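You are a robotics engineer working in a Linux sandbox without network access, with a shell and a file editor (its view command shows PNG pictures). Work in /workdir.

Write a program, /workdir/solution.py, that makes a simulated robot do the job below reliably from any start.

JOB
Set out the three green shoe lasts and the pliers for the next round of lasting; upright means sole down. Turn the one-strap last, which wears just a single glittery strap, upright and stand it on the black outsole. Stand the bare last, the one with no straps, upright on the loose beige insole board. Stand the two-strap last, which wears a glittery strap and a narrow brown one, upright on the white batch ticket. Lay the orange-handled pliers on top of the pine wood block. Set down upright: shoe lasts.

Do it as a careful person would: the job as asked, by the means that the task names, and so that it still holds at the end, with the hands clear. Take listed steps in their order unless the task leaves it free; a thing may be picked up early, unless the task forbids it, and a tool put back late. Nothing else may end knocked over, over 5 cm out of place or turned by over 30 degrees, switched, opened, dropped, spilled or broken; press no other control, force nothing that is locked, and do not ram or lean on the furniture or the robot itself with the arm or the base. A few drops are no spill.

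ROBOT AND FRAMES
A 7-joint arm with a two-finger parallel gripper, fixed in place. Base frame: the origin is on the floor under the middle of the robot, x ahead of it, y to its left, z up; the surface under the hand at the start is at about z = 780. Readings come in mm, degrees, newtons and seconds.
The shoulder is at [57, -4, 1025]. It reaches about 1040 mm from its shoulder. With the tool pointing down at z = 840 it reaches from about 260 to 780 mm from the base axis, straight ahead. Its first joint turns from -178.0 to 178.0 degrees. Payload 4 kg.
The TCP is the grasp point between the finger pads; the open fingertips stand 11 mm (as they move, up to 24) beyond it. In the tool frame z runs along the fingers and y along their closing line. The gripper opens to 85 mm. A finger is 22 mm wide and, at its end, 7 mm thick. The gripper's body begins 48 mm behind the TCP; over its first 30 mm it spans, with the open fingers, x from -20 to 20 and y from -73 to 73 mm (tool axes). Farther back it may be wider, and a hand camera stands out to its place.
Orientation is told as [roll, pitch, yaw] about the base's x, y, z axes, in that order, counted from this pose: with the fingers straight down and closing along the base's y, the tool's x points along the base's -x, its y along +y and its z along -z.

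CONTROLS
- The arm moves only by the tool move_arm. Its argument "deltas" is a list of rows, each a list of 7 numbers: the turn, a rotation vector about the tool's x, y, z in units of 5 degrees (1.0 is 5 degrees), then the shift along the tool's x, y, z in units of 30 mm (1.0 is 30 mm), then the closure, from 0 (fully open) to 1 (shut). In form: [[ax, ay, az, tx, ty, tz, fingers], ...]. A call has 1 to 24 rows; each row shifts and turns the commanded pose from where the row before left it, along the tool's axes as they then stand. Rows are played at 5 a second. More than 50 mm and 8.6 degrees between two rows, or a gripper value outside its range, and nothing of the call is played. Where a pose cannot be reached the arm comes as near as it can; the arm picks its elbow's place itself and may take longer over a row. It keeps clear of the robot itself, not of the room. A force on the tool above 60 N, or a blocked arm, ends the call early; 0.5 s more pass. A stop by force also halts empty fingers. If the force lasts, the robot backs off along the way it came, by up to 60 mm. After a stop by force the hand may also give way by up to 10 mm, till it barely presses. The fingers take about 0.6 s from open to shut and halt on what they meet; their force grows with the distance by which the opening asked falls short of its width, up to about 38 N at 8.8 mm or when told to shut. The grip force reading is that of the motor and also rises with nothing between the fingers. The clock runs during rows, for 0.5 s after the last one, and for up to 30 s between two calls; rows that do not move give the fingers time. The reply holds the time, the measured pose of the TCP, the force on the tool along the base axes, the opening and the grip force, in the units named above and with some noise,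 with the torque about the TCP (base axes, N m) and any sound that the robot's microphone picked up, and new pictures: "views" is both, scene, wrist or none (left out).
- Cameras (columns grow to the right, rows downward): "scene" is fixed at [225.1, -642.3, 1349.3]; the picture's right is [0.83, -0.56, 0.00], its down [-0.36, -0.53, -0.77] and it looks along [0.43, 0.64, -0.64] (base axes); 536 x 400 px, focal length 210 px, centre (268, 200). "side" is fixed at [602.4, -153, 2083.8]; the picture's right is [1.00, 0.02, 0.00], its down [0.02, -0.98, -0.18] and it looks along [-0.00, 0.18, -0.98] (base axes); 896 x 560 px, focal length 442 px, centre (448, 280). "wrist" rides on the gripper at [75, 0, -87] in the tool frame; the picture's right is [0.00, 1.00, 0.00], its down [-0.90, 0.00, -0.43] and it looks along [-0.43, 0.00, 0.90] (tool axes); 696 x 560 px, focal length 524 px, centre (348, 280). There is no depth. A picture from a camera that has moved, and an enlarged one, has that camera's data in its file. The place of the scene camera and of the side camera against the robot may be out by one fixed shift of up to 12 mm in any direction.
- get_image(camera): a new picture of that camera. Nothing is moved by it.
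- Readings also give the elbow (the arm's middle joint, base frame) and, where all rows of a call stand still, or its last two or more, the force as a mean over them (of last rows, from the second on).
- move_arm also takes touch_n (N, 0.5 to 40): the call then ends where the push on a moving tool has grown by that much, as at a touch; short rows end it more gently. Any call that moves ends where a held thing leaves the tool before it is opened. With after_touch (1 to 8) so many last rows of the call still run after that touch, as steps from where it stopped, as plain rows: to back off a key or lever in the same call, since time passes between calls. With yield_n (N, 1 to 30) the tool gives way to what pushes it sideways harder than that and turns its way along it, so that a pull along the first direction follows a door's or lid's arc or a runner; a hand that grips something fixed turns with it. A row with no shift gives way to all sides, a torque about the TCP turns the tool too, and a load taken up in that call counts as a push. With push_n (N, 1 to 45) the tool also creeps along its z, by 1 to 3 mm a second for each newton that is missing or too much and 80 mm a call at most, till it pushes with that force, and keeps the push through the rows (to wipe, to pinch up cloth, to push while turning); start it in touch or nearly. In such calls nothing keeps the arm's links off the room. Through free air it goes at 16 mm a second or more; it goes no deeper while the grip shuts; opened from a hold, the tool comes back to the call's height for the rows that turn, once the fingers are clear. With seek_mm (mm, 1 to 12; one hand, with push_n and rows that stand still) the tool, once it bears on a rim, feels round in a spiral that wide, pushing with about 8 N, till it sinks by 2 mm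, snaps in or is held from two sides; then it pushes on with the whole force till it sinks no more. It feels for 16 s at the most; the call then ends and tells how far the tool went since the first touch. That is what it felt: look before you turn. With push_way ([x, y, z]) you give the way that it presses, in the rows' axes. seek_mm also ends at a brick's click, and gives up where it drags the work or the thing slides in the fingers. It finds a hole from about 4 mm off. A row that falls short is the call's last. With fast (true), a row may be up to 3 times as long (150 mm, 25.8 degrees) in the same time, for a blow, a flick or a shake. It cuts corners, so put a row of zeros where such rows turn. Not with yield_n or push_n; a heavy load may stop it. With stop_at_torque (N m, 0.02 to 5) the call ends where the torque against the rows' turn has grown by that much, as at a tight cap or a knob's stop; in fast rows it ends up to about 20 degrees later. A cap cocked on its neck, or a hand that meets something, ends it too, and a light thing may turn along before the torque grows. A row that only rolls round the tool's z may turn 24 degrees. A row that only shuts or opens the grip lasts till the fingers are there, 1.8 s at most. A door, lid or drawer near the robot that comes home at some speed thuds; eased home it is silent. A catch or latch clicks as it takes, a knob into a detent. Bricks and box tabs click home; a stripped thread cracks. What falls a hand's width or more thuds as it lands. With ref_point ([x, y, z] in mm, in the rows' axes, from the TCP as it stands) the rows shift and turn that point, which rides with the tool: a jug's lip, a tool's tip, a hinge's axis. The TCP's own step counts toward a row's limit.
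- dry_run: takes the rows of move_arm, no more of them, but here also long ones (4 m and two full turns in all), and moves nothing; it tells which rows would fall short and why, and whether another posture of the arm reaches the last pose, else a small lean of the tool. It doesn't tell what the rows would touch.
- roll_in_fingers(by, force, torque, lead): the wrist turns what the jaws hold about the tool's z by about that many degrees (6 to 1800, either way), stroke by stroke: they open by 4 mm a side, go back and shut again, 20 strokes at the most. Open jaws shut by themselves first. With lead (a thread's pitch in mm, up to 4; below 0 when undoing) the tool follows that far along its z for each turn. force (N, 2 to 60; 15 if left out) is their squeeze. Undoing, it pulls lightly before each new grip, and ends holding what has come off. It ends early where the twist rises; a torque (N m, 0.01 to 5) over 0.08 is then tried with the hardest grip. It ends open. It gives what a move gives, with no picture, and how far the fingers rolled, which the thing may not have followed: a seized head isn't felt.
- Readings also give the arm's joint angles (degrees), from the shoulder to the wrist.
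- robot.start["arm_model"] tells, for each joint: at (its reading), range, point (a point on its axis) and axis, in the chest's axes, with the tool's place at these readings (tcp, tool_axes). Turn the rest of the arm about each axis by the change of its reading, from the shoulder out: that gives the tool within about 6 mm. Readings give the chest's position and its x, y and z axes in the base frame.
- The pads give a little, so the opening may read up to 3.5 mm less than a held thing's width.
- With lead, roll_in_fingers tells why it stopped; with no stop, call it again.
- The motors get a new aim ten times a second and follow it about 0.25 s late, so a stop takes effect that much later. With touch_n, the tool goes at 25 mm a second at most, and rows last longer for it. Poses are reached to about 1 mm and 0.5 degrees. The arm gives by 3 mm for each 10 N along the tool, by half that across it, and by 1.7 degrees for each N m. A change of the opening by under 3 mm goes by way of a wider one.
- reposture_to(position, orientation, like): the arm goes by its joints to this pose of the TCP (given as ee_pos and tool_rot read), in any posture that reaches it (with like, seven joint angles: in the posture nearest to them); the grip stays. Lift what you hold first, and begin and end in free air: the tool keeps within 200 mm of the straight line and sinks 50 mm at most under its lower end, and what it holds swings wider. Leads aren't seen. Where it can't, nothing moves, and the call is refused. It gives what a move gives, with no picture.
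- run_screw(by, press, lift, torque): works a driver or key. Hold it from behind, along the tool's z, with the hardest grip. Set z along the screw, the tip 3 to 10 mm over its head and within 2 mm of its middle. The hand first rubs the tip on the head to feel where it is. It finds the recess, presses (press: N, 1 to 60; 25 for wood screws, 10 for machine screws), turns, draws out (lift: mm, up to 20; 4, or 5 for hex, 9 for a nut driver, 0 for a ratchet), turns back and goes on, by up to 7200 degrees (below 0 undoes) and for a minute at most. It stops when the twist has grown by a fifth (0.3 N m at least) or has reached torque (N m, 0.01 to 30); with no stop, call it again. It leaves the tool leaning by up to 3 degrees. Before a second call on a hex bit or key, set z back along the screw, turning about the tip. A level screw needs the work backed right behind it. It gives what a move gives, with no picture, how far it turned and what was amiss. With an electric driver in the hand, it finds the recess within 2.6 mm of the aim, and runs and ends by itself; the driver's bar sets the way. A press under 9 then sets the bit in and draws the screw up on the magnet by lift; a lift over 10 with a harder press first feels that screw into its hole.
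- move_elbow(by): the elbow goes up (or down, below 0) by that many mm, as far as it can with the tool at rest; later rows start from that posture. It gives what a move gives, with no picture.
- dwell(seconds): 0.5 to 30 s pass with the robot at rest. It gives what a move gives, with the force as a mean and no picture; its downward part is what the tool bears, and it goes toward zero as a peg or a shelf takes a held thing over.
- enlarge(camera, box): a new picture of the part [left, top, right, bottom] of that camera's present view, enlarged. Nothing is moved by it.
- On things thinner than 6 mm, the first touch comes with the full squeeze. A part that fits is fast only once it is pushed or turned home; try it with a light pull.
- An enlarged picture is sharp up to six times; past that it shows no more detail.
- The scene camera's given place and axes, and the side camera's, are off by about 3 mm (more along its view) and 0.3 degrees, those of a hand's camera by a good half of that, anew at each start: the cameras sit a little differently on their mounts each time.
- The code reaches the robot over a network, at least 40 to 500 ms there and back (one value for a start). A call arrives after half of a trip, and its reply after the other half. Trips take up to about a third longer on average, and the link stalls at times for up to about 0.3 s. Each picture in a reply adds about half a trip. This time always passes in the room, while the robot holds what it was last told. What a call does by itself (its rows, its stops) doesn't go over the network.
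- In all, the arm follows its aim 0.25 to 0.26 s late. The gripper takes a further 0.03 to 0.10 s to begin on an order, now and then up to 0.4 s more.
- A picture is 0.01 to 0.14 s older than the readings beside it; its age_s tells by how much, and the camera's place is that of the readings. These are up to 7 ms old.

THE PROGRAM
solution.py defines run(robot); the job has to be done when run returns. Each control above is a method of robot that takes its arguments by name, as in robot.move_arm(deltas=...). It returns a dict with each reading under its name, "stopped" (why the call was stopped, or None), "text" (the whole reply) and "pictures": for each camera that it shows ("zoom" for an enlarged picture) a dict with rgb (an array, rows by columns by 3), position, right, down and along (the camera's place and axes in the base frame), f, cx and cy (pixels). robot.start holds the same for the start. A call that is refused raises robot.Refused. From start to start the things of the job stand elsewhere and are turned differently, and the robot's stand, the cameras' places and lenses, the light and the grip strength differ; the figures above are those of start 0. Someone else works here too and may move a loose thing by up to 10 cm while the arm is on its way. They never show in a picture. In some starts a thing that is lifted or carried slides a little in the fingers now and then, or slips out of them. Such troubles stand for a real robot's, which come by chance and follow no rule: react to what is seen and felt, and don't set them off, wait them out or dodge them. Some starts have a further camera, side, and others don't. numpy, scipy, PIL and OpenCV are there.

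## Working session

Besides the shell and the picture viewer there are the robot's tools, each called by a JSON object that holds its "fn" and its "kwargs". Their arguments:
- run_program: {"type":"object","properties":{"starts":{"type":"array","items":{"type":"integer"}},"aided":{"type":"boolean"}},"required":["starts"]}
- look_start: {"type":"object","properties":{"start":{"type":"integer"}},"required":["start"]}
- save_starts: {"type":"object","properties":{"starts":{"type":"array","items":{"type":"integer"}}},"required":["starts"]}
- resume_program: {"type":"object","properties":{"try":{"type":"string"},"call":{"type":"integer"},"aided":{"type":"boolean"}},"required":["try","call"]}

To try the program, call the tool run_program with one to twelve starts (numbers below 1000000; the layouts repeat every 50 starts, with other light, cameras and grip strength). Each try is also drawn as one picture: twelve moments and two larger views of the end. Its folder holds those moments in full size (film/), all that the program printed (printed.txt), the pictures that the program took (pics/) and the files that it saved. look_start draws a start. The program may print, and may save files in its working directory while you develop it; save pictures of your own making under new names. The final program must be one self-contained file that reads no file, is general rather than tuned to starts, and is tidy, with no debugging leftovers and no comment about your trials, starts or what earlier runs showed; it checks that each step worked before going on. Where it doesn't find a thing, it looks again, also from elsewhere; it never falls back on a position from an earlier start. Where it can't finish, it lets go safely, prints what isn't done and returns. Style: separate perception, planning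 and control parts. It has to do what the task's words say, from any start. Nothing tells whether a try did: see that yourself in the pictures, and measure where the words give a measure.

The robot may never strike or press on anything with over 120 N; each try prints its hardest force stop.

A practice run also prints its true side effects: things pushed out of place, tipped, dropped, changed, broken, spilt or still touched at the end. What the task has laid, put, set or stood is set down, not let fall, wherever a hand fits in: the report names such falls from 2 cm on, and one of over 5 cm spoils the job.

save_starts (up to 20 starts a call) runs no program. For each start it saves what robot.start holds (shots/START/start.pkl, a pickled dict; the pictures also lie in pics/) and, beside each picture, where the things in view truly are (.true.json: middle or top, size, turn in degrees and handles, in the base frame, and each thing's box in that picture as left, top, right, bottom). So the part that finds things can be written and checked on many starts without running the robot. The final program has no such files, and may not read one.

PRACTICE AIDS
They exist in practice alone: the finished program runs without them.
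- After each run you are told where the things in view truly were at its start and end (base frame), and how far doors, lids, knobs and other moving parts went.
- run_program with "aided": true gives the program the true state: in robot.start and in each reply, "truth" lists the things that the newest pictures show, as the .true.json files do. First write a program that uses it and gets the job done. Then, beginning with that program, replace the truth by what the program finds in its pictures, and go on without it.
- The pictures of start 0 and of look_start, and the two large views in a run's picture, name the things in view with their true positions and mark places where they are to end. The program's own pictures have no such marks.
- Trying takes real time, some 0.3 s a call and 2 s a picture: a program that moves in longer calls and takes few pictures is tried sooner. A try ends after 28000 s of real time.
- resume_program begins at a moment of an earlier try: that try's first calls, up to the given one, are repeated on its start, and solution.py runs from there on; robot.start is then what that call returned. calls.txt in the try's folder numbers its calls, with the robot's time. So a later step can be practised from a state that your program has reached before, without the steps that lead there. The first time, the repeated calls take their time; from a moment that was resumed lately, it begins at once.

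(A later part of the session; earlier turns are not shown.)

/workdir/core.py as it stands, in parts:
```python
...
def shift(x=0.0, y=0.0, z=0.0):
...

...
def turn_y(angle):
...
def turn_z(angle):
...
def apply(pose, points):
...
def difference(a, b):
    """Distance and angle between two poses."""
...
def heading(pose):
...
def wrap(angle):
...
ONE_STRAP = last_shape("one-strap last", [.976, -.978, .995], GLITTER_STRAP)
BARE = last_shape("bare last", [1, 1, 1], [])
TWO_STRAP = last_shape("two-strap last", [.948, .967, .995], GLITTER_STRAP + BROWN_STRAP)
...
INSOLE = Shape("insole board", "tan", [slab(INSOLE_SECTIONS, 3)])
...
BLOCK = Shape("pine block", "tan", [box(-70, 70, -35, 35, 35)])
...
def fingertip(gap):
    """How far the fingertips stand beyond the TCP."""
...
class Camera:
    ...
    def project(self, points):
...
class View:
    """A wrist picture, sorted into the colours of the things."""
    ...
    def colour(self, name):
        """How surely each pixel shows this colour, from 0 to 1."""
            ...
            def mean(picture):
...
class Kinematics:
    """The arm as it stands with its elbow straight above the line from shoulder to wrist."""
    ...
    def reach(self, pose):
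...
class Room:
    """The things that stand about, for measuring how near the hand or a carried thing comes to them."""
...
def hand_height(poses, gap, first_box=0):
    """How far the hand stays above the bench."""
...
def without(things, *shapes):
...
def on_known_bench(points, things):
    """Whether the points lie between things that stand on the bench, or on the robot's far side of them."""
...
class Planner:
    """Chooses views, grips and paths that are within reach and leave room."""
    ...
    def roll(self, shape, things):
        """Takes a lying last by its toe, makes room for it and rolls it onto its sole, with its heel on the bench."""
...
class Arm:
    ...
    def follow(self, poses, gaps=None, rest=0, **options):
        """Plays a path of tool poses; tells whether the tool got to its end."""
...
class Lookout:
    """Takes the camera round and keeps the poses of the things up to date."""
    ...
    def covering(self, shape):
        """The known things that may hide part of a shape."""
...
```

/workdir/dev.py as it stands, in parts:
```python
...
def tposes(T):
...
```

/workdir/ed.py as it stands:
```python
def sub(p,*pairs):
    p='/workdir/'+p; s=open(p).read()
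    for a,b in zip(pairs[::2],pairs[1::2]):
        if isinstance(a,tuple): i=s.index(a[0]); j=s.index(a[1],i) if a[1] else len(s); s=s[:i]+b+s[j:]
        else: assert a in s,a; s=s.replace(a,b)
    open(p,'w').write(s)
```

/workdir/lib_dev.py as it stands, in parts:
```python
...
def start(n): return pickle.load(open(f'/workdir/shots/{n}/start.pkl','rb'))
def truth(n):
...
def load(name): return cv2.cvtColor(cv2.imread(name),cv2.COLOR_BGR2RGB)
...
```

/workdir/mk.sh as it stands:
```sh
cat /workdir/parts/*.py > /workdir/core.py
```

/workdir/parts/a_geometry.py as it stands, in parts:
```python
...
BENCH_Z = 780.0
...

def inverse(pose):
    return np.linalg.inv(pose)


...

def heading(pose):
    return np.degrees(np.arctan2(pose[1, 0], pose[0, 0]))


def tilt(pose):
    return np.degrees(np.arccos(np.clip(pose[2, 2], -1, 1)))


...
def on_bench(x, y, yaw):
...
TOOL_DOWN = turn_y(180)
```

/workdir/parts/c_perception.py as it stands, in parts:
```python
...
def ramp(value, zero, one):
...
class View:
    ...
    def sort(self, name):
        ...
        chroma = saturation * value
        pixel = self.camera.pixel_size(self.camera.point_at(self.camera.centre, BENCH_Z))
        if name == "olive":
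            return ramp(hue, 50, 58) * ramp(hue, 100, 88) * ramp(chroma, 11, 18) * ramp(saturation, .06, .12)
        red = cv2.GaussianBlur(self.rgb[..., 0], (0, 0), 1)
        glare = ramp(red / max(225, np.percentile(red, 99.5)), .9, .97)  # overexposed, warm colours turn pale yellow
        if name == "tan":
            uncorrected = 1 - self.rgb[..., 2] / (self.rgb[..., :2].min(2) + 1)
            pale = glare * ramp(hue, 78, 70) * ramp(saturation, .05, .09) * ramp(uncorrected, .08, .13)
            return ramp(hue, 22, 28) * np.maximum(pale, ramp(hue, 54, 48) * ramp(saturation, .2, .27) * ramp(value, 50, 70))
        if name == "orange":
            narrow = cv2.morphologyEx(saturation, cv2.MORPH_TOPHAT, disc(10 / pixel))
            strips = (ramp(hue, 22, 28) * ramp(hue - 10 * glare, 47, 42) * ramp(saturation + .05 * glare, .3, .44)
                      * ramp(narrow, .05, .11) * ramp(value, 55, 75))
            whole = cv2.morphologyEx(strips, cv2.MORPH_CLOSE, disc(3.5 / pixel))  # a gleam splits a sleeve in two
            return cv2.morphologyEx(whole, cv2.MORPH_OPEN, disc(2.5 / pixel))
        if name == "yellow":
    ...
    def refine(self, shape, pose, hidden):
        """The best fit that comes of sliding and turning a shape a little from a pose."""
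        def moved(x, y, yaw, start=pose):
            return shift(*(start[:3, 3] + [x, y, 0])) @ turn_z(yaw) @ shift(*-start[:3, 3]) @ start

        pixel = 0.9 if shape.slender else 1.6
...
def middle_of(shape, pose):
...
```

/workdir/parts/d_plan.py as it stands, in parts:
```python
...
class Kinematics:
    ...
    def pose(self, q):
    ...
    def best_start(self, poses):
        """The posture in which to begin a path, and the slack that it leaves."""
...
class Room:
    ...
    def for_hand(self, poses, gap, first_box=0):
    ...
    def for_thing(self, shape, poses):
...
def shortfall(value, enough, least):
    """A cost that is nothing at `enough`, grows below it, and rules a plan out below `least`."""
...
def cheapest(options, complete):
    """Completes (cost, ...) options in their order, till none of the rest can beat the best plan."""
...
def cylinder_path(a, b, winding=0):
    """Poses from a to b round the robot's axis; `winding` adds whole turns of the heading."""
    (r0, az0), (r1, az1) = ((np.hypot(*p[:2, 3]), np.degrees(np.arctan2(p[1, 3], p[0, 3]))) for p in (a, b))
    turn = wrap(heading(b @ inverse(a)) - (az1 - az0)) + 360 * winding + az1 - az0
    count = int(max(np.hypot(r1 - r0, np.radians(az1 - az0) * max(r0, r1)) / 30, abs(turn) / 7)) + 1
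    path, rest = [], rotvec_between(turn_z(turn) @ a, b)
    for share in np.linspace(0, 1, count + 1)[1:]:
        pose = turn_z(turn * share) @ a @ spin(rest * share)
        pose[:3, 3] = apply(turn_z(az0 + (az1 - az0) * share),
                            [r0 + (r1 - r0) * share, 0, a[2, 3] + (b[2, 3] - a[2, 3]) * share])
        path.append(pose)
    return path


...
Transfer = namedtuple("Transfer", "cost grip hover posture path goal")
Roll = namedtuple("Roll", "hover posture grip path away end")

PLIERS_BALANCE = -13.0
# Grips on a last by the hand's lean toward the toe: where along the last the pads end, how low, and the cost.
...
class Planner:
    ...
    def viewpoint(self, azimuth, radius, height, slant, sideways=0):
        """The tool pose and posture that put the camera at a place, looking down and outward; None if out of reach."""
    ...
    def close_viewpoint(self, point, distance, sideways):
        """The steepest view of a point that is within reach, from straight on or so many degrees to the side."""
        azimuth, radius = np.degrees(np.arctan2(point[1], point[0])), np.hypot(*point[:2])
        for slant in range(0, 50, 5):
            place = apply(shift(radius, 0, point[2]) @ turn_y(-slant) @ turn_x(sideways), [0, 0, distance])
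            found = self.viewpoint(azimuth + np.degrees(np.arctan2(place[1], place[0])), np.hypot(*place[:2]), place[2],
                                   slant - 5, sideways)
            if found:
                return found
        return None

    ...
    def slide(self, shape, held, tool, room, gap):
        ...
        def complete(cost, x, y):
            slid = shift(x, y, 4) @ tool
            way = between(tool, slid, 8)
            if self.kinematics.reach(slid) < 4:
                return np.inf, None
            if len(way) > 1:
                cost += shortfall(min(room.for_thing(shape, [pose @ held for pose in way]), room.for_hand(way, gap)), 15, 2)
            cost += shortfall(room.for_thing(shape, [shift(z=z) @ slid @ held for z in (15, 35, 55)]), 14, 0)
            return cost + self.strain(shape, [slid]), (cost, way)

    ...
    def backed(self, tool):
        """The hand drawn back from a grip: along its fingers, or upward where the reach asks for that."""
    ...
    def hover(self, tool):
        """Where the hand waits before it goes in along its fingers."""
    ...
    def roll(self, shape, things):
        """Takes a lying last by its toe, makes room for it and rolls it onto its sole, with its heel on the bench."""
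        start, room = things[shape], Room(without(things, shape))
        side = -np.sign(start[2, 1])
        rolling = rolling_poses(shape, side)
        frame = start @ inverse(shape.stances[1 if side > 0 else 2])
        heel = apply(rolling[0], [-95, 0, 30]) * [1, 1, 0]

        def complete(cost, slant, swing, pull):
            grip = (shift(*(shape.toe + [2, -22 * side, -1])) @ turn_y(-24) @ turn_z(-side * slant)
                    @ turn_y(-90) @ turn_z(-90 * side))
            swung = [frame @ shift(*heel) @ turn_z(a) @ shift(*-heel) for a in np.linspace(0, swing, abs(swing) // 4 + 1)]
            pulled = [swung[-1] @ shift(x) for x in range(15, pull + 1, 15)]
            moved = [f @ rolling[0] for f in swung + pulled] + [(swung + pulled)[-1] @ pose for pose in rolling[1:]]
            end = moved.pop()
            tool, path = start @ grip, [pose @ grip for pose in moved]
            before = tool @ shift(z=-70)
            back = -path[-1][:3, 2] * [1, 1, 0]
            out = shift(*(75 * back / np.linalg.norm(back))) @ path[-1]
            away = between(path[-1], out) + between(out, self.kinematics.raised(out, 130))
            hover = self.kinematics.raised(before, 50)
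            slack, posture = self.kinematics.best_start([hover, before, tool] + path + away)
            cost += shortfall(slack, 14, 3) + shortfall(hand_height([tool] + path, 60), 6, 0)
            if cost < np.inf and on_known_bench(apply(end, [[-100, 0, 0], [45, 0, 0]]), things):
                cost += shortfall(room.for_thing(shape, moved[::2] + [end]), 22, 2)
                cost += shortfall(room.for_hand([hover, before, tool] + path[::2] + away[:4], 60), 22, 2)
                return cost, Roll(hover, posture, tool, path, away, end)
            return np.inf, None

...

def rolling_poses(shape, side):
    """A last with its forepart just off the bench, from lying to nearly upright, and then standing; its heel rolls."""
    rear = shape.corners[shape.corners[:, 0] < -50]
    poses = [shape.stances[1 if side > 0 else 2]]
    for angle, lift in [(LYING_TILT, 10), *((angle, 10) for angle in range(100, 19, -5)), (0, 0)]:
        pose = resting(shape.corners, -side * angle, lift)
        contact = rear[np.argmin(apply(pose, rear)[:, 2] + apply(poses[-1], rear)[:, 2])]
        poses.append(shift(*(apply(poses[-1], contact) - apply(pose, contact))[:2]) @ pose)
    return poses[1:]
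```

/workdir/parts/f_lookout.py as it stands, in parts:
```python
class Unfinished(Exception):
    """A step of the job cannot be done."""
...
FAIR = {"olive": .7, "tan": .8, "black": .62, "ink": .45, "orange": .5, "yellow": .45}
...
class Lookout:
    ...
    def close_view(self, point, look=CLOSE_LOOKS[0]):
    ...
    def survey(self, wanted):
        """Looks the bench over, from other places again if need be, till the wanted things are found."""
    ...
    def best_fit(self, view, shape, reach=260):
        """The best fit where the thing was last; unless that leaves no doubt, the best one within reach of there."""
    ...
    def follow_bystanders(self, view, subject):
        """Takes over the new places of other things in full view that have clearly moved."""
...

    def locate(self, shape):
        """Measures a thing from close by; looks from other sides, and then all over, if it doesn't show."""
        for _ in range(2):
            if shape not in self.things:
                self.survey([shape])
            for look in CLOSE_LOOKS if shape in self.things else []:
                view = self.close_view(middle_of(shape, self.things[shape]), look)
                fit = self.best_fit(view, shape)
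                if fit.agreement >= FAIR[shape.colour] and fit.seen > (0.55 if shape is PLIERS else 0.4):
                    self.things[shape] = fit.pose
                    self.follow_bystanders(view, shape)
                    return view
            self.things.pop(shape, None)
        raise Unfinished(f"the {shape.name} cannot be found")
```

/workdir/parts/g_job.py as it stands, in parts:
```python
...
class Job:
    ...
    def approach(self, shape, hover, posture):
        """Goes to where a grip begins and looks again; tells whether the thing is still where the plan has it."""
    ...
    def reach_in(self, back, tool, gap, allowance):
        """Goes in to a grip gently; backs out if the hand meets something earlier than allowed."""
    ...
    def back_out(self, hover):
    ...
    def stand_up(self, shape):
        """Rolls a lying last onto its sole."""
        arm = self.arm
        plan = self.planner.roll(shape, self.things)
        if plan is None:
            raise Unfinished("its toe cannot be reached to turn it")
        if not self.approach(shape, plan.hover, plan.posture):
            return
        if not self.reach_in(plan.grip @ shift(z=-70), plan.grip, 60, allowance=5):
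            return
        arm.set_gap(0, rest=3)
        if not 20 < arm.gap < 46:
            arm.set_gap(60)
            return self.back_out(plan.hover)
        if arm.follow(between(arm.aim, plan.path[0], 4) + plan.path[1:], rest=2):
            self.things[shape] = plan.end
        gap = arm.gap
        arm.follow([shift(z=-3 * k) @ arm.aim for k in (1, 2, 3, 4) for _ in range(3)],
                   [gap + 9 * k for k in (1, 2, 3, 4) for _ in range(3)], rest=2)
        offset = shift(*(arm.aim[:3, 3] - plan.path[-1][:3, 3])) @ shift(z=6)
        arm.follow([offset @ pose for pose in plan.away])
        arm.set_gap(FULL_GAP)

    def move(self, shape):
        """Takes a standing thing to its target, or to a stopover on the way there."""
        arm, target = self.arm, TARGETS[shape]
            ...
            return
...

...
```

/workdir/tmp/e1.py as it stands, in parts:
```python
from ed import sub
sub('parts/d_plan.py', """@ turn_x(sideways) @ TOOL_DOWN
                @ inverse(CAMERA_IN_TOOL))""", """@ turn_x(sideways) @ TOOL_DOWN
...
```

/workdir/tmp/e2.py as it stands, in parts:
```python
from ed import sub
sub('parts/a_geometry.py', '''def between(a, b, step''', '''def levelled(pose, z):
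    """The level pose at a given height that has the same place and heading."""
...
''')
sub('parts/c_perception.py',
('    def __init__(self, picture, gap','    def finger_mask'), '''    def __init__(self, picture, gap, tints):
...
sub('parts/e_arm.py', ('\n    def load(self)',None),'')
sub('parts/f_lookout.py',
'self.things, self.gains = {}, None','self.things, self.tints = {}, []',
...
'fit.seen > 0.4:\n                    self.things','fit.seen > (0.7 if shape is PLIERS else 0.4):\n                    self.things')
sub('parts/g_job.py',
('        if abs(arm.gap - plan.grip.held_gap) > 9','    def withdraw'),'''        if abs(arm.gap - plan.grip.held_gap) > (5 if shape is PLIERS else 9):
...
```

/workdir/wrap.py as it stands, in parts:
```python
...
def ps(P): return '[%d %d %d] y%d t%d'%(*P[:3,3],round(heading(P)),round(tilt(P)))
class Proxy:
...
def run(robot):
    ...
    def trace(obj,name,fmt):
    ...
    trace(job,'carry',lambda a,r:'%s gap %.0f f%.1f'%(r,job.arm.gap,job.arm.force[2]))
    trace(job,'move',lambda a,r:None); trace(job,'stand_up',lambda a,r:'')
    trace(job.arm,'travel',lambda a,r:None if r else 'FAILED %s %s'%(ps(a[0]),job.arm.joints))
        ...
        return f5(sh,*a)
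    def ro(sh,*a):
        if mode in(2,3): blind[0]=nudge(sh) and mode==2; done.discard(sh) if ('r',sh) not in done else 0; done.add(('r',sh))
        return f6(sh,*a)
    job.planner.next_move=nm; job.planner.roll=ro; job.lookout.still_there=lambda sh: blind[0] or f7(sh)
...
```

View /workdir/tmp/m.png

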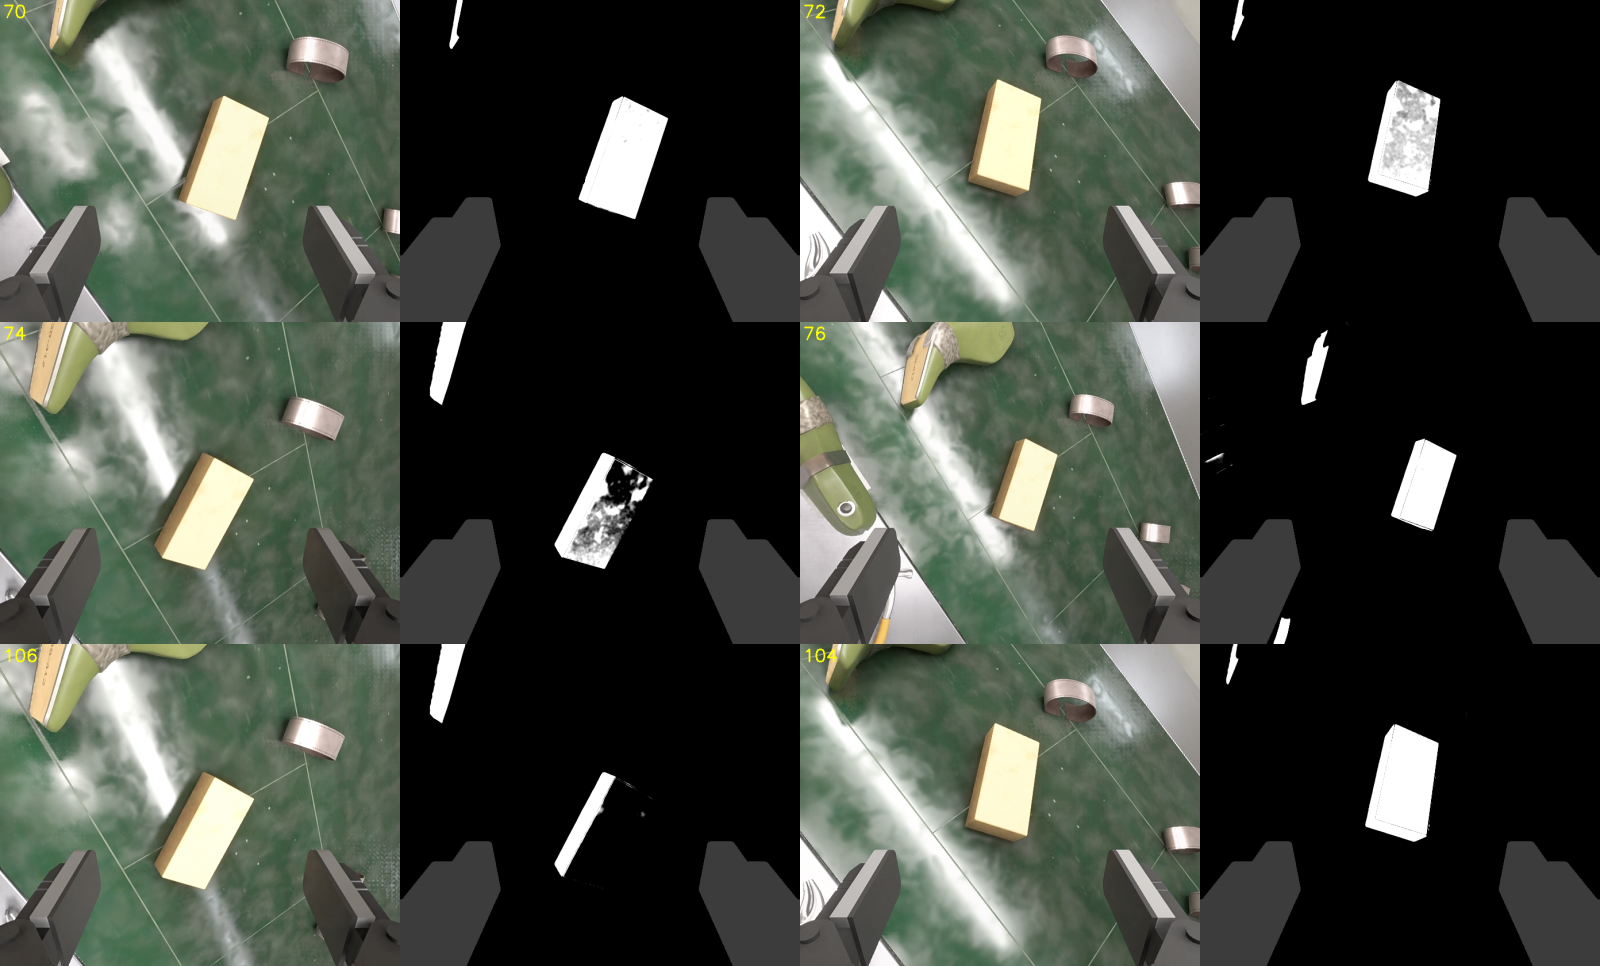

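```bash
cd /workdir; cat > tmp/t2.py <<'EOF'
from dev import *
V=pickle.load(open('runs/036_start3002/pictures.pkl','rb')); g=[]; T={}
for n,pics,tr,gap in V:
    v=View(pics['wrist'],gap,g); T.update(tposes(tr))
    if n in (70,72,74,76,104,106,108):
        t=np.median(g,0); c=v.camera.project(apply(T[BLOCK],[0,0,35])).round().astype(int); px=v.rgb[c[1]-8:c[1]+8,c[0]-8:c[0]+8].mean((0,1))
        print(n,'tint',t.round(3).tolist(),g[-1].round(3).tolist(),px,cv2.cvtColor(np.float32(px/t)[None,None],cv2.COLOR_RGB2HSV)[0,0].round(3).tolist(),'p99.5',np.percentile(v.rgb[...,0],99.5),v.colour('tan')[c[1],c[0]])
EOF
./py tmp/t2.py
```

```text
70 tint [1.0549999475479126, 1.003999948501587, 0.9390000104904175] [1.0329999923706055, 1.00600004196167, 0.9599999785423279] [252.  248.5 205.8] [78.4800033569336, 0.11400000005960464, 247.49000549316406] p99.5 254.0 0.0
72 tint [1.0540000200271606, 1.003999948501587, 0.9399999976158142] [1.0329999923706055, 1.0049999952316284, 0.9620000123977661] [254.8 254.2 202.7] [78.13200378417969, 0.14800000190734863, 253.12899780273438] p99.5 255.0 0.0
74 tint [1.0549999475479126, 1.003999948501587, 0.9390000104904175] [1.0750000476837158, 1.0140000581741333, 0.9110000133514404] [254.8 251.3 205.3] [76.84400177001953, 0.12600000202655792, 250.22500610351562] p99.5 255.0 0.0
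76 tint [1.0540000200271606, 1.003999948501587, 0.9399999976158142] [1.031000018119812, 1.0089999437332153, 0.9599999785423279] [252.8 248.4 204.6] [75.00399780273438, 0.11999999731779099, 247.29800415039062] p99.5 255.0 0.09468651
104 tint [1.0479999780654907, 1.0049999952316284, 0.9449999928474426] [1.031999945640564, 1.0069999694824219, 0.9610000252723694] [254.8 250.  203.7] [70.43000030517578, 0.1340000033378601, 248.8209991455078] p99.5 255.0 0.70606804
106 tint [1.0479999780654907, 1.0049999952316284, 0.9449999928474426] [1.0740000009536743, 1.0130000114440918, 0.9129999876022339] [254.7 254.8 222.8] [95.6760025024414, 0.07000000029802322, 253.593994140625] p99.5 255.0 0.0
108 tint [1.0479999780654907, 1.0049999952316284, 0.9449999928474426] [1.0299999713897705, 1.0089999437332153, 0.9599999785423279] [254.7 254.6 215.2] [84.35800170898438, 0.10199999809265137, 253.4080047607422] p99.5 255.0 0.0
```

```bash
cd /workdir; cat > tmp/t3.py <<'EOF'
from dev import *
from multiprocessing import Pool
cv2.setNumThreads(1)
def one(f):
    V=pickle.load(open(f,'rb')); g=[]; T={}; out=[]
    for n,pics,tr,gap in V:
        v=View(pics['wrist'],gap,g); T.update(tposes(tr))
        if v.camera.place[2]<1080 or len(T)<8: continue
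        L=Lookout(None,None); L.things=T
        for tg in (BLOCK,INSOLE):
            c=v.camera.project(middle_of(tg,T[tg]))
            if abs(c[0]-348)>200 or abs(c[1]-235)>130: continue
            x=v.refine(tg,T[tg],L.covering(tg))
            if x.seen>.6: out.append((f.split('/')[1],n,tg.name[:3],round(float(x.agreement),2)))
    return out
with Pool(2) as p: R=sum(p.map(one,sorted(glob.glob('runs/0[23]*/pictures.pkl'))),[])
for k in ('pin','ins'):
    a=np.array([r[3] for r in R if r[2]==k]); print(k,len(a),'below .8:',(a<.8).sum(),'below .9:',(a<.9).sum(),[(r[0][4:],r[1],r[3]) for r in R if r[2]==k and r[3]<.8][:25])
EOF
./py tmp/t3.py; cat > tmp/e.py <<'EOF'
from ed import sub
sub('parts/c_perception.py','pale = glare * ramp(hue, 78, 70) * ramp(saturation, .05, .09)','pale = glare * ramp(saturation, .04, .08)')
EOF
./py tmp/e.py; ./py tmp/t3.py
```

```text
pin 102 below .8: 16 below .9: 22 [('start11', 96, 0.7), ('start3002', 70, 0.36), ('start3002', 72, 0.3), ('start3002', 74, 0.4), ('start3002', 76, 0.45), ('start3002', 94, 0.56), ('start3002', 102, 0.62), ('start3002', 106, 0.24), ('start3002', 108, 0.22), ('start3002', 127, 0.66), ('start3002', 129, 0.38), ('start3002', 131, 0.78), ('start3002', 133, 0.21), ('start3002', 195, 0.69), ('start3002', 201, 0.71), ('start3002', 203, 0.68)]
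ins 69 below .8: 0 below .9: 0 []
pin 102 below .8: 3 below .9: 4 [('start11', 96, 0.7), ('start3002', 106, 0.65), ('start3002', 133, 0.74)]
ins 69 below .8: 0 below .9: 0 []
```

```bash
cd /workdir; cat > tmp/e.py <<'EOF'
from ed import sub
sub('parts/f_lookout.py',('''    def locate(self''',None),'''    def locate(self, shape):
        """Measures a thing from close by; looks from other sides, and then all over, if it doesn't show clearly."""
        for _ in range(2):
            if shape not in self.things:
                self.survey([shape])
            faint = []
            for look in CLOSE_LOOKS if shape in self.things else []:
                view = self.close_view(middle_of(shape, self.things[shape]), look)
                fit = self.best_fit(view, shape)
                if fit.agreement < 0.7 * FAIR[shape.colour] or fit.seen < (0.55 if shape is PLIERS else 0.4):
                    continue
                if fit.agreement >= FAIR[shape.colour] or any(max(difference(fit.pose, pose)) < 4 for pose in faint):
                    self.things[shape] = fit.pose
                    self.follow_bystanders(view, shape)
                    return view
                faint.append(fit.pose)
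            self.things.pop(shape, None)
        raise Unfinished(f"the {shape.name} cannot be found")
''')
sub('parts/d_plan.py','''                cost += shortfall(min(room.for_thing(shape, [pose @ held for pose in way]),
                                      room.for_hand(way[::2], gap)), 35, 8)''','''                cost += shortfall(min(room.for_thing(shape, [pose @ held for pose in way]),
                                      room.for_hand(way[::2], gap) + 10), 50, 12)''')
EOF
./py tmp/e.py; cat tmp/p.py
```

```text
from dev import *
from tmp.s import Pool,time
def gdesc(g):
    z=-g[:3,2]; return 'l%d s%d %s'%(round(np.degrees(np.arcsin(z[0]))),round(np.degrees(np.arctan2(z[1],z[2]))),'T' if g[0,0]>0 else 'H')
def mom(pl,sh,p,t):
    m=[pl.kinematics.spare_moment(x@t.grip.pose,.25 if sh is PLIERS else .52) for x in (p,t.goal)]
    sl=np.linalg.norm((t.path[4]-p@t.grip.pose)[:2,3])*(t.path[4][2,3]-(p@t.grip.pose)[2,3]<4.1)
    return (' SLIDE' if sl>5 else '')+''.join(' %s%.2f'%(k,v) for k,v in zip('PG',m) if v<.15)
def one(n):
    P=tposes(truth(n)); pl=Planner(Kinematics(start(n))); s='%2d '%n; t0=time.time()
    if len(P)<8: return s+'missing %s'%[x.name for x in NAMES.values() if x not in P]
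    r=pl.roll(ONE_STRAP,P)
    if r is None: s+='NOROLL'; P[ONE_STRAP]=on_bench(*P[ONE_STRAP][:2,3],heading(P[ONE_STRAP]))
    else:
        R=Room(without(P,ONE_STRAP)); g=inverse(P[ONE_STRAP])@r.grip
        s+='roll %d,%d,%d c%d/%d'%(round(np.degrees(np.arcsin(g[1,2]))),round(wrap(heading(r.end)-heading(P[ONE_STRAP]))),(inverse(P[ONE_STRAP])@r.end)[0,3],R.for_thing(ONE_STRAP,[r.end]),R.for_hand(r.path,60)); P[ONE_STRAP]=r.end
    for sh in TARGETS:
        t=pl.next_move(sh,P,[]); p=P[sh]
        if t and not any(np.allclose(t.goal,g) for _,g in goals(sh,P)):
            s+=' |%s VIA %s c%d %s'%(sh.name[:3],gdesc(t.grip.pose),t.cost,mom(pl,sh,p,t)); P[sh]=t.goal; p=P[sh]; t=pl.next_move(sh,P,[])
        if t is None: s+=' |%s NONE r%d a%d->r%d'%(sh.name[:3],np.hypot(*p[:2,3]),wrap(heading(p)-np.degrees(np.arctan2(p[1,3],p[0,3]))),np.hypot(*P[TARGETS[sh]][:2,3])); P[sh]=goals(sh,P)[0][1]
        else:
            c=0,t.path
            s+=' |%s %s c%d %s h%d'%(sh.name[:3],gdesc(t.grip.pose),t.cost,mom(pl,sh,p,t),max(x[2,3] for x in c[1])-(t.goal@t.grip.pose)[2,3]+.5)+(' p%d'%round(tilt(t.goal)) if sh is PLIERS else ''); P[sh]=t.goal
    return s+' %ds'%(time.time()-t0)
if __name__=='__main__':
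  with Pool(2) as p:
    for s in p.imap(one,eval(sys.argv[1])): print(s)
```

```bash
cd /workdir; time ./py tmp/p.py 'range(30)' | cut -c1-170
```

```text
 0 roll 48,0,88 c19/37 |one l20 s0 H c1  h75 |bar l-35 s0 T c2  h75 |two l-35 s0 T c2  h45 |pli l16 s-1 H c2  h61 p10 7s
 1 roll 48,0,58 c14/62 |one l20 s0 T c0  h45 |bar l12 s-14 H c7  P0.10 h75 |two l-15 s0 T c2  h45 |pli l0 s0 H c0  h45 p0 7s
 2 roll 38,0,29 c19/26 |one l20 s7 H c2  h110 |bar l12 s0 T c1  h75 |two l12 s0 T c1  h45 |pli l24 s-1 H c4  h61 p10 9s
 3 roll 48,0,58 c14/16 |one l20 s0 H c1  h75 |bar l-35 s0 T c3  h110 |two l12 s0 T c1  h45 |pli l0 s0 H c0  h45 p0 15s
 4 roll 48,12,9 c16/37 |one l20 s0 T c1  h150 |bar l-35 s0 T c3  h110 |two l-35 s0 T c5  h45 |pli l24 s-1 H c4  h61 p10 10s
 5 roll 48,0,29 c9/16 |one l20 s0 T c1  h75 |bar l20 s0 H c1  h110 |two l-35 s0 T c2  h75 |pli l8 s0 H c1  h61 p10 14s
 6 roll 48,0,0 c73/23 |one l20 s0 T c0  h45 |bar l20 s0 T c1  h110 |two l20 s0 T c3  h75 |pli l16 s-1 H c2  h61 p10 3s
 7 roll 48,0,0 c34/64 |one l20 s0 H c1  h45 |bar VIA l-45 s0 T c4  P0.04 |bar l-25 s0 T c2  h75 |two l-15 s0 T c2  h45 |pli l16 s-1 H c1  h91 p10 15s
 8 roll 38,0,0 c58/88 |one l30 s0 T c0  h45 |bar l-35 s0 T c2  P0.15 h75 |two l-15 s0 T c3  h45 |pli VIA l0 s0 H c1  |pli l32 s-2 H c8  G0.11 h92 p30 47s
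 9 roll 48,0,58 c14/35 |one l20 s0 T c1  h110 |bar l20 s0 T c1  h45 |two l12 s0 T c1  h45 |pli l16 s-1 H c3  h61 p10 13s
10 roll 48,0,58 c14/16 |one l20 s0 T c1  h110 |bar l-25 s0 H c3  h45 |two l12 s0 T c1  h45 |pli l24 s-1 H c6  G0.11 h77 p20 13s
11 roll 48,0,0 c100/57 |one l20 s0 H c1  h45 |bar l20 s0 T c0  h75 |two l20 s0 T c0  h45 |pli l24 s-1 H c2  h61 p10 6s
12 roll 48,0,29 c22/85 |one l20 s0 T c1  h150 |bar l20 s-7 H c2  h75 |two l-35 s0 T c3  h75 |pli l0 s0 T c0  h75 p0 6s
13 roll 48,0,88 c18/35 |one l20 s0 H c1  h110 |bar l12 s20 H c10  P0.15 h75 |two l-15 s0 T c2  h45 |pli l16 s-1 H c1  h61 p10 9s
14 roll 48,0,0 c62/58 |one l20 s0 H c1  h45 |bar l12 s7 H c2  h75 |two l20 s0 T c0  h45 |pli l8 s0 T c1  h61 p10 9s
15 roll 48,0,0 c15/63 |one l48 s14 H c13  h110 |bar l-15 s0 T c2  h75 |two l-35 s0 T c2  h45 |pli l16 s-1 H c2  h61 p10 6s
16 roll 48,12,9 c16/37 |one l20 s0 T c1  P0.12 h150 |bar VIA l12 s0 T c2  |bar l-52 s0 T c5  G0.05 h75 |two l-15 s0 T c6  h110 |pli l24 s-1 H c2  h61 p10 21s
17 roll 48,0,29 c15/65 |one l20 s0 T c0  h75 |bar l-15 s0 T c3  h110 |two l-25 s0 T c6  h45 |pli l24 s-1 H c4  G0.15 h61 p10 5s
18 roll 48,12,38 c16/58 |one l20 s0 T c1  h150 |bar l-52 s0 T c8  SLIDE P-0.11 h75 |two l-15 s0 T c3  h110 |pli l24 s-1 H c4  G0.14 h61 p10 8s
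19 roll 48,0,0 c57/80 |one l20 s0 T c0  h45 |bar l20 s7 T c1  P0.11 h75 |two l-35 s0 T c2  h45 |pli l8 s0 H c2  h77 p20 2s
20 roll 48,0,88 c18/41 |one l20 s0 T c1  h150 |bar VIA l-45 s0 T c5  P0.02 |bar l20 s-14 H c5  h75 |two l-15 s0 T c2  h45 |pli l16 s-1 H c2  h61 p10 9s
21 roll 48,0,0 c72/36 |one l20 s0 H c1  h45 |bar l-25 s7 T c8  h75 |two l12 s0 T c8  h45 |pli l16 s-1 H c4  h91 p10 7s
22 roll 48,0,0 c100/86 |one l20 s0 T c2  P0.08 h45 |bar l12 s7 T c2  h75 |two l-35 s7 T c8  P0.08 h110 |pli l16 s-1 H c1  h91 p10 3s
23 roll 48,0,29 c55/21 |one l20 s0 H c1  h45 |bar l-25 s0 H c9  G-0.04 h110 |two l-25 s0 T c2  h45 |pli l16 s-1 T c1  h61 p10 5s
24 roll 48,0,0 c91/28 |one l20 s0 T c1  h110 |bar l30 s0 H c1  h75 |two l20 s0 T c4  h75 |pli l16 s-1 H c3  h91 p10 5s
25 roll 48,0,0 c49/61 |one l20 s0 T c1  h110 |bar l20 s14 T c4  h75 |two l20 s0 T c2  h45 |pli l8 s0 H c0  h45 p0 4s
26 roll 48,12,9 c16/37 |one l20 s0 T c1  P0.12 h150 |bar l40 s0 H c2  P0.12 h75 |two l-35 s0 T c2  h45 |pli l16 s-1 H c4  h126 p10 9s
27 roll 48,0,58 c13/17 |one l20 s0 T c1  h150 |bar l20 s0 T c0  h75 |two l12 s0 T c1  h45 |pli l8 s0 H c0  h61 p10 7s
28 roll 48,0,0 c99/68 |one l20 s0 T c0  P0.11 h45 |bar VIA l-35 s0 T c2  |bar l0 s7 H c8  h75 |two l20 s0 T c0  h45 |pli l16 s-1 H c2  h61 p10 6s
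29 roll 48,0,29 c65/22 |one l20 s0 T c1  h110 |bar l-35 s0 T c2  h75 |two l12 s0 T c3  h110 |pli l8 s0 T c2  h75 p0 5s
real	2m31.798s
user	4m26.464s
sys	0m0.802s
```

```bash
cd /workdir; cat > tmp/p2.py <<'EOF'
from dev import *
from tmp.s import Pool,time
def nudge(P,sh,rng):
    p=P[sh]
    for _ in range(50):
        a=rng.uniform(0,360); d=rng.uniform(25,100); Q=shift(*apply(turn_z(a),[d,0,0]))@shift(*p[:3,3])@turn_z(rng.uniform(-20,20))@shift(*-p[:3,3])@p
        if Room(without(P,sh)).for_thing(sh,[Q,shift(z=20)@Q])>12 and on_known_bench(apply(Q,sh.corners[::5]*.6),P): return Q
    return p
def one(a):
    n,k=a; P=tposes(truth(n)); pl=Planner(Kinematics(start(n))); rng=np.random.default_rng(n*10+k)
    P[ONE_STRAP]=p=nudge(P,ONE_STRAP,rng); t0=time.time(); r=pl.roll(ONE_STRAP,P)
    toe=apply(p,ONE_STRAP.toe)
    return None if r else '%d %d toe r%d a%d near %s'%(n,k,np.hypot(*toe[:2]),wrap(heading(p)-np.degrees(np.arctan2(p[1,3],p[0,3]))),min((int(Room({s:q}).for_thing(ONE_STRAP,[p])),s.name) for s,q in without(P,ONE_STRAP).items()))+' alone %s'%bool(pl.roll(ONE_STRAP,{s:q for s,q in P.items() if s not in (BARE,TWO_STRAP)}))
if __name__=='__main__':
  with Pool(2) as p:
    for s in p.imap(one,product(range(30),range(3))):
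        if s: print(s)
EOF
time ./py tmp/p2.py
```

```text
0 2 toe r769 a-148 near (18, 'two-strap last') alone True
1 0 toe r784 a-135 near (61, 'two-strap last') alone False
2 1 toe r750 a-133 near (73, 'batch ticket') alone False
3 1 toe r776 a-138 near (90, 'two-strap last') alone False
5 0 toe r805 a-139 near (35, 'pine block') alone False
6 2 toe r711 a-125 near (57, 'pine block') alone False
7 1 toe r793 a-140 near (33, 'two-strap last') alone False
8 1 toe r796 a-133 near (44, 'two-strap last') alone False
8 2 toe r860 a-156 near (100, 'bare last') alone False
9 1 toe r808 a-136 near (18, 'two-strap last') alone False
10 1 toe r805 a-132 near (100, 'bare last') alone False
10 2 toe r828 a-136 near (76, 'two-strap last') alone False
11 0 toe r805 a-134 near (80, 'pine block') alone False
11 2 toe r853 a-136 near (100, 'bare last') alone False
13 2 toe r846 a-160 near (90, 'two-strap last') alone False
15 0 toe r862 a-153 near (100, 'bare last') alone False
17 0 toe r738 a-129 near (100, 'bare last') alone False
19 0 toe r750 a-128 near (57, 'two-strap last') alone False
20 2 toe r782 a-149 near (15, 'two-strap last') alone True
22 0 toe r821 a-132 near (59, 'pine block') alone False
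22 1 toe r775 a-137 near (100, 'bare last') alone False
23 0 toe r838 a-148 near (100, 'bare last') alone False
24 1 toe r795 a-140 near (100, 'bare last') alone False
24 2 toe r834 a-150 near (100, 'bare last') alone False
27 2 toe r769 a-123 near (39, 'two-strap last') alone False
28 0 toe r840 a-143 near (26, 'pine block') alone False
29 1 toe r795 a-143 near (100, 'bare last') alone False
real	1m23.162s
user	2m38.781s
sys	0m0.796s
```

```bash
cd /workdir; cat > tmp/p3.py <<'EOF'
from tmp.p2 import *
for n,k in [(1,0),(2,1),(3,1),(5,0),(6,2),(8,2),(10,2),(11,2),(13,2),(15,0),(17,0),(22,0),(24,2),(27,2),(0,2)]:
    P=tposes(truth(n)); K=Kinematics(start(n)); rng=np.random.default_rng(n*10+k); p=nudge(P,ONE_STRAP,rng); side=-np.sign(p[2,1]); s='%d %d:'%(n,k)
    for slant in (18,28,38,48):
        grip=(shift(*(ONE_STRAP.toe + [2, -22 * side, -1])) @ turn_y(-24) @ turn_z(-side * slant) @ turn_y(-90) @ turn_z(-90 * side))
        tool=p@grip; b=tool@shift(z=-70)
        w=lambda t:np.linalg.norm(apply(t,[0,0,-K.hand])-K.shoulder)-K.upper_arm-K.forearm
        s+='  s%d w%d/%d r%d h%d'%(slant,w(tool),w(b),K.reach(tool),hand_height([tool],60))
    print(s)
print(K.upper_arm,K.forearm,K.hand, side, grip.round(2))
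EOF
./py tmp/p3.py
```

```text
1 0:  s18 w0/13 r-1 h36  s28 w6/21 r-1 h34  s38 w15/31 r-1 h32  s48 w26/44 r-1 h31
2 1:  s18 w-22/-5 r20 h36  s28 w-17/0 r17 h34  s38 w-10/9 r11 h32  s48 w-1/19 r-1 h31
3 1:  s18 w-22/-12 r20 h36  s28 w-15/-3 r15 h34  s38 w-5/8 r5 h32  s48 w7/23 r-1 h31
5 0:  s18 w14/25 r-1 h36  s28 w21/34 r-1 h34  s38 w31/46 r-1 h32  s48 w42/60 r-1 h31
6 2:  s18 w10/40 r-1 h36  s28 w10/40 r-1 h34  s38 w11/40 r-1 h32  s48 w11/41 r-1 h31
8 2:  s18 w-45/-60 r32 h36  s28 w-30/-42 r25 h34  s38 w-9/-16 r11 h32  s48 w15/14 r-1 h31
10 2:  s18 w35/45 r-1 h36  s28 w42/54 r-1 h34  s38 w52/66 r-1 h32  s48 w64/81 r-1 h31
11 2:  s18 w56/66 r-1 h36  s28 w64/75 r-1 h34  s38 w75/88 r-1 h32  s48 w87/103 r-1 h31
13 2:  s18 w-43/-58 r32 h36  s28 w-29/-40 r24 h34  s38 w-8/-15 r9 h32  s48 w16/15 r-1 h31
15 0:  s18 w-23/-32 r21 h36  s28 w-9/-15 r11 h34  s38 w8/6 r-1 h32  s48 w30/34 r-1 h31
17 0:  s18 w-9/12 r10 h36  s28 w-6/16 r6 h34  s38 w-1/21 r-1 h32  s48 w4/28 r-1 h31
22 0:  s18 w46/60 r-1 h36  s28 w52/67 r-1 h34  s38 w60/77 r-1 h32  s48 w70/89 r-1 h31
24 2:  s18 w-36/-43 r28 h36  s28 w-24/-27 r21 h34  s38 w-6/-6 r7 h32  s48 w14/19 r-1 h31
27 2:  s18 w46/72 r-1 h36  s28 w48/74 r-1 h34  s38 w50/77 r-1 h32  s48 w53/80 r-1 h31
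0 2:  s18 w-77/-75 r37 h36  s28 w-67/-63 r40 h34  s38 w-53/-46 r36 h32  s48 w-35/-25 r28 h31
420.7612411238435 314.50014937201735 309.50016155085257 1.0 [[ -0.7  -0.4  -0.6  92.4]
 [ -0.7  -0.    0.7 -16.7]
 [ -0.3   0.9  -0.3  39.6]
 [  0.    0.    0.    1. ]]
```

```bash
cd /workdir; cat > tmp/e.py <<'EOF'
from ed import sub
sub('parts/a_geometry.py','''def tilt(pose):''','''def bearing(point):
    return np.degrees(np.arctan2(point[1], point[0]))


def tilt(pose):''',
'''def heading(pose):
    return np.degrees(np.arctan2(pose[1, 0], pose[0, 0]))


def bearing(point):
    return np.degrees(np.arctan2(point[1], point[0]))
''','''def bearing(point):
    return np.degrees(np.arctan2(point[1], point[0]))


def heading(pose):
    return bearing(pose[:, 0])
''',
'''def inverse(pose):''','''def turn_about(point, angle):
    """A turn about the upright line through a point."""
    return shift(*point) @ turn_z(angle) @ shift(*-point)


def inverse(pose):''')
sub('parts/c_perception.py','''        def moved(x, y, yaw, start=pose):
            return shift(*(start[:3, 3] + [x, y, 0])) @ turn_z(yaw) @ shift(*-start[:3, 3]) @ start
''','''        def moved(x, y, yaw, start=pose):
            return shift(x, y) @ turn_about(start[:3, 3], yaw) @ start
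''')
sub('parts/d_plan.py',
'''((np.hypot(*p[:2, 3]), np.degrees(np.arctan2(p[1, 3], p[0, 3]))) for p in (a, b))''','''((np.hypot(*pose[:2, 3]), bearing(pose[:, 3])) for pose in (a, b))''',
'''azimuth, radius = np.degrees(np.arctan2(point[1], point[0])), np.hypot(*point[:2])''','''azimuth, radius = bearing(point), np.hypot(*point[:2])''',
'''            found = self.viewpoint(azimuth + np.degrees(np.arctan2(place[1], place[0])), np.hypot(*place[:2]), place[2],
                                   slant - 5, sideways)''','''            found = self.viewpoint(azimuth + bearing(place), np.hypot(*place[:2]), place[2], slant - 5, sideways)''',
'''            swung = [frame @ shift(*heel) @ turn_z(a) @ shift(*-heel) for a in np.linspace(0, swing, abs(swing) // 4 + 1)]''',
'''            swung = [frame @ turn_about(heel, angle) for angle in np.linspace(0, swing, abs(swing) // 4 + 1)]''',
'''heel = apply(rolling[0], [-95, 0, 30]) * [1, 1, 0]''','''heel = apply(rolling[0], [-95, 0, 30])''',
'''Roll = namedtuple("Roll", "hover posture grip path away end")
''','''Roll = namedtuple("Roll", "hover posture grip path away end")
Nudge = namedtuple("Nudge", "hover posture path end")
''',
'''

def rolling_poses(''','''
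    def nudge(self, shape, things):
        """Pushes one end of a lying last aside with the shut fingers, so that its toe comes round toward the robot."""
        start, room, itself = things[shape], Room(without(things, shape)), Room({shape: things[shape]})
        azimuth = bearing(middle_of(shape, start))
        wanted = wrap(azimuth + 180 + 12 * np.sign(start[2, 1]) - heading(start))

        def complete(cost, swing, end, lean, roll):
            spot, pivot = apply(start, [[95 * end, 0, 38], [-75 * end, 0, 38]])
            turn = turn_z(azimuth) @ turn_y(-lean) @ TOOL_DOWN @ turn_z(roll)
            aside = apply(turn_z(heading(start)), [0, -end * np.sign(swing), 0])
            tools = (shift(*(spot + way * aside)[:2], BENCH_Z + 18) @ turn @ shift(z=-fingertip(0))
                     for way in range(25, 100, 5))
            tool = next((tool for tool in tools if itself.for_hand([tool, tool @ shift(z=-35)], 0) > 9), None)
            if tool is None or itself.for_hand([tool], 0, 6) < 18:
                return np.inf, None
            turns = [turn_about(pivot, angle) for angle in np.linspace(0, swing, abs(swing) // 3 + 1)]
            path, moved = [step @ tool for step in turns], [step @ start for step in turns]
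            whole = [self.hover(tool), self.backed(tool), *path, self.backed(path[-1]), self.hover(path[-1])]
            slack, posture = self.kinematics.best_start(whole)
            cost += shortfall(slack, 14, 3) + shortfall(hand_height(path, 0), 8, 3)
            if cost == np.inf or not on_known_bench(apply(moved[-1], [[-100, 0, 0], [45, 0, 0]]), things):
                return np.inf, None
            cost += shortfall(min(room.for_thing(shape, moved[1::2]), room.for_hand(whole[::2], 0)), 30, 8)
            return cost, Nudge(whole[0], posture, path, moved[-1])

        swings = [swing for swing in (-60, -45, -30, -15, 15, 30, 45, 60) if abs(wanted - swing) < abs(wanted) - 8]
        return cheapest([(abs(wanted - swing) / 12 + (end < 0) + lean / 30, swing, end, lean, roll)
                         for swing, end, lean, roll in product(swings, (1, -1), (0, 15, 30, 45), (180, 135, 225, 90, 270))],
                        complete)


def rolling_poses(''')
sub('parts/g_job.py','''        if plan is None:
            raise Unfinished("its toe cannot be reached to turn it")
        if not self.approach''','''        if plan is None:
            return self.nudge(shape)
        if not self.approach''',
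'''    def move(self, shape):''','''    def nudge(self, shape):
        """Swings a lying last round on the bench, so that its toe comes within reach."""
        plan = self.planner.nudge(shape, self.things)
        if plan is None:
            raise Unfinished("its toe cannot be reached to turn it")
        if not self.approach(shape, plan.hover, plan.posture):
            return
        if self.reach_in(self.planner.backed(plan.path[0]), plan.path[0], 0, allowance=5):
            if self.arm.follow(plan.path, touch_n=15):
                self.things[shape] = plan.end
            self.back_out(self.planner.hover(self.arm.aim))

    def move(self, shape):''')
EOF
./py tmp/e.py; cat > tmp/p4.py <<'EOF'
from tmp.p2 import *
def one(a):
    n,k=a; P=tposes(truth(n)); pl=Planner(Kinematics(start(n))); rng=np.random.default_rng(n*10+k); t0=time.time()
    if k<3: P[ONE_STRAP]=nudge(P,ONE_STRAP,rng)
    else:
        for _ in range(100):
            Q=turn_z(bearing(P[ONE_STRAP][:,3])+rng.uniform(-35,35))@on_bench(rng.uniform(480,800),0,rng.uniform(0,360))@ONE_STRAP.stances[rng.integers(1,3)]
            if Room(without(P,ONE_STRAP)).for_thing(ONE_STRAP,[Q])>15 and on_known_bench(apply(Q,ONE_STRAP.corners[::5]*.7),P): P[ONE_STRAP]=Q; break
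    s=''
    for i in range(6):
        p=P[ONE_STRAP]; s+=' r%d a%d'%(np.hypot(*apply(p,ONE_STRAP.toe)[:2]),wrap(heading(p)-bearing(p[:,3])))
        if pl.roll(ONE_STRAP,P): return None if i==0 else i
        x=pl.nudge(ONE_STRAP,P)
        if x is None: break
        P[ONE_STRAP]=x.end
    return '%d %d'%a+s+' near %s %ds'%(min((int(Room({s:q}).for_thing(ONE_STRAP,[p])),s.name) for s,q in without(P,ONE_STRAP).items()),time.time()-t0)
if __name__=='__main__':
  for ks in (range(3),range(3,5)):
    with Pool(2) as p: R=p.map(one,list(product(range(30),ks)),1)
    print(len(R),'direct',R.count(None),'nudges',[R.count(i) for i in range(1,6)]); print('\n'.join(r for r in R if isinstance(r,str)))
EOF
time ./py tmp/p4.py
```

```text
90 direct 63 nudges [22, 3, 0, 0, 0]
11 2 r853 a-136 r850 a-150 near (100, 'bare last') 16s
20 2 r782 a-149 near (15, 'two-strap last') 10s
60 direct 26 nudges [13, 5, 5, 1, 0]
2 3 r813 a59 r810 a76 near (30, 'pliers') 11s
2 4 r878 a11 r876 a44 r874 a60 near (20, 'pine block') 12s
5 4 r543 a62 r380 a118 r372 a155 near (93, 'insole board') 6s
9 3 r808 a11 near (23, 'two-strap last') 6s
9 4 r720 a135 r711 a177 r713 a-166 near (38, 'bare last') 23s
14 4 r775 a91 near (26, 'two-strap last') 7s
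17 4 r811 a-27 near (38, 'bare last') 8s
23 3 r803 a4 r802 a21 near (35, 'pliers') 12s
23 4 r841 a6 r840 a-9 near (30, 'two-strap last') 14s
24 4 r471 a-146 r470 a-159 near (10, 'two-strap last') 12s
real	6m49.072s
user	11m56.343s
sys	0m1.694s
```

```bash
cd /workdir; cat > tmp/e.py <<'EOF'
from ed import sub
sub('wrap.py','''    def ro(sh,*a):
''','''    def ro(sh,*a):
        if mode==4 and 'n' not in done: done.add('n'); return None
''',"trace(job,'stand_up',lambda a,r:'')","trace(job,'stand_up',lambda a,r:''); trace(job,'nudge',lambda a,r:ps(job.things[a[0]]))")
EOF
./py tmp/e.py; sh mk.sh
```

```text
(no output)
```

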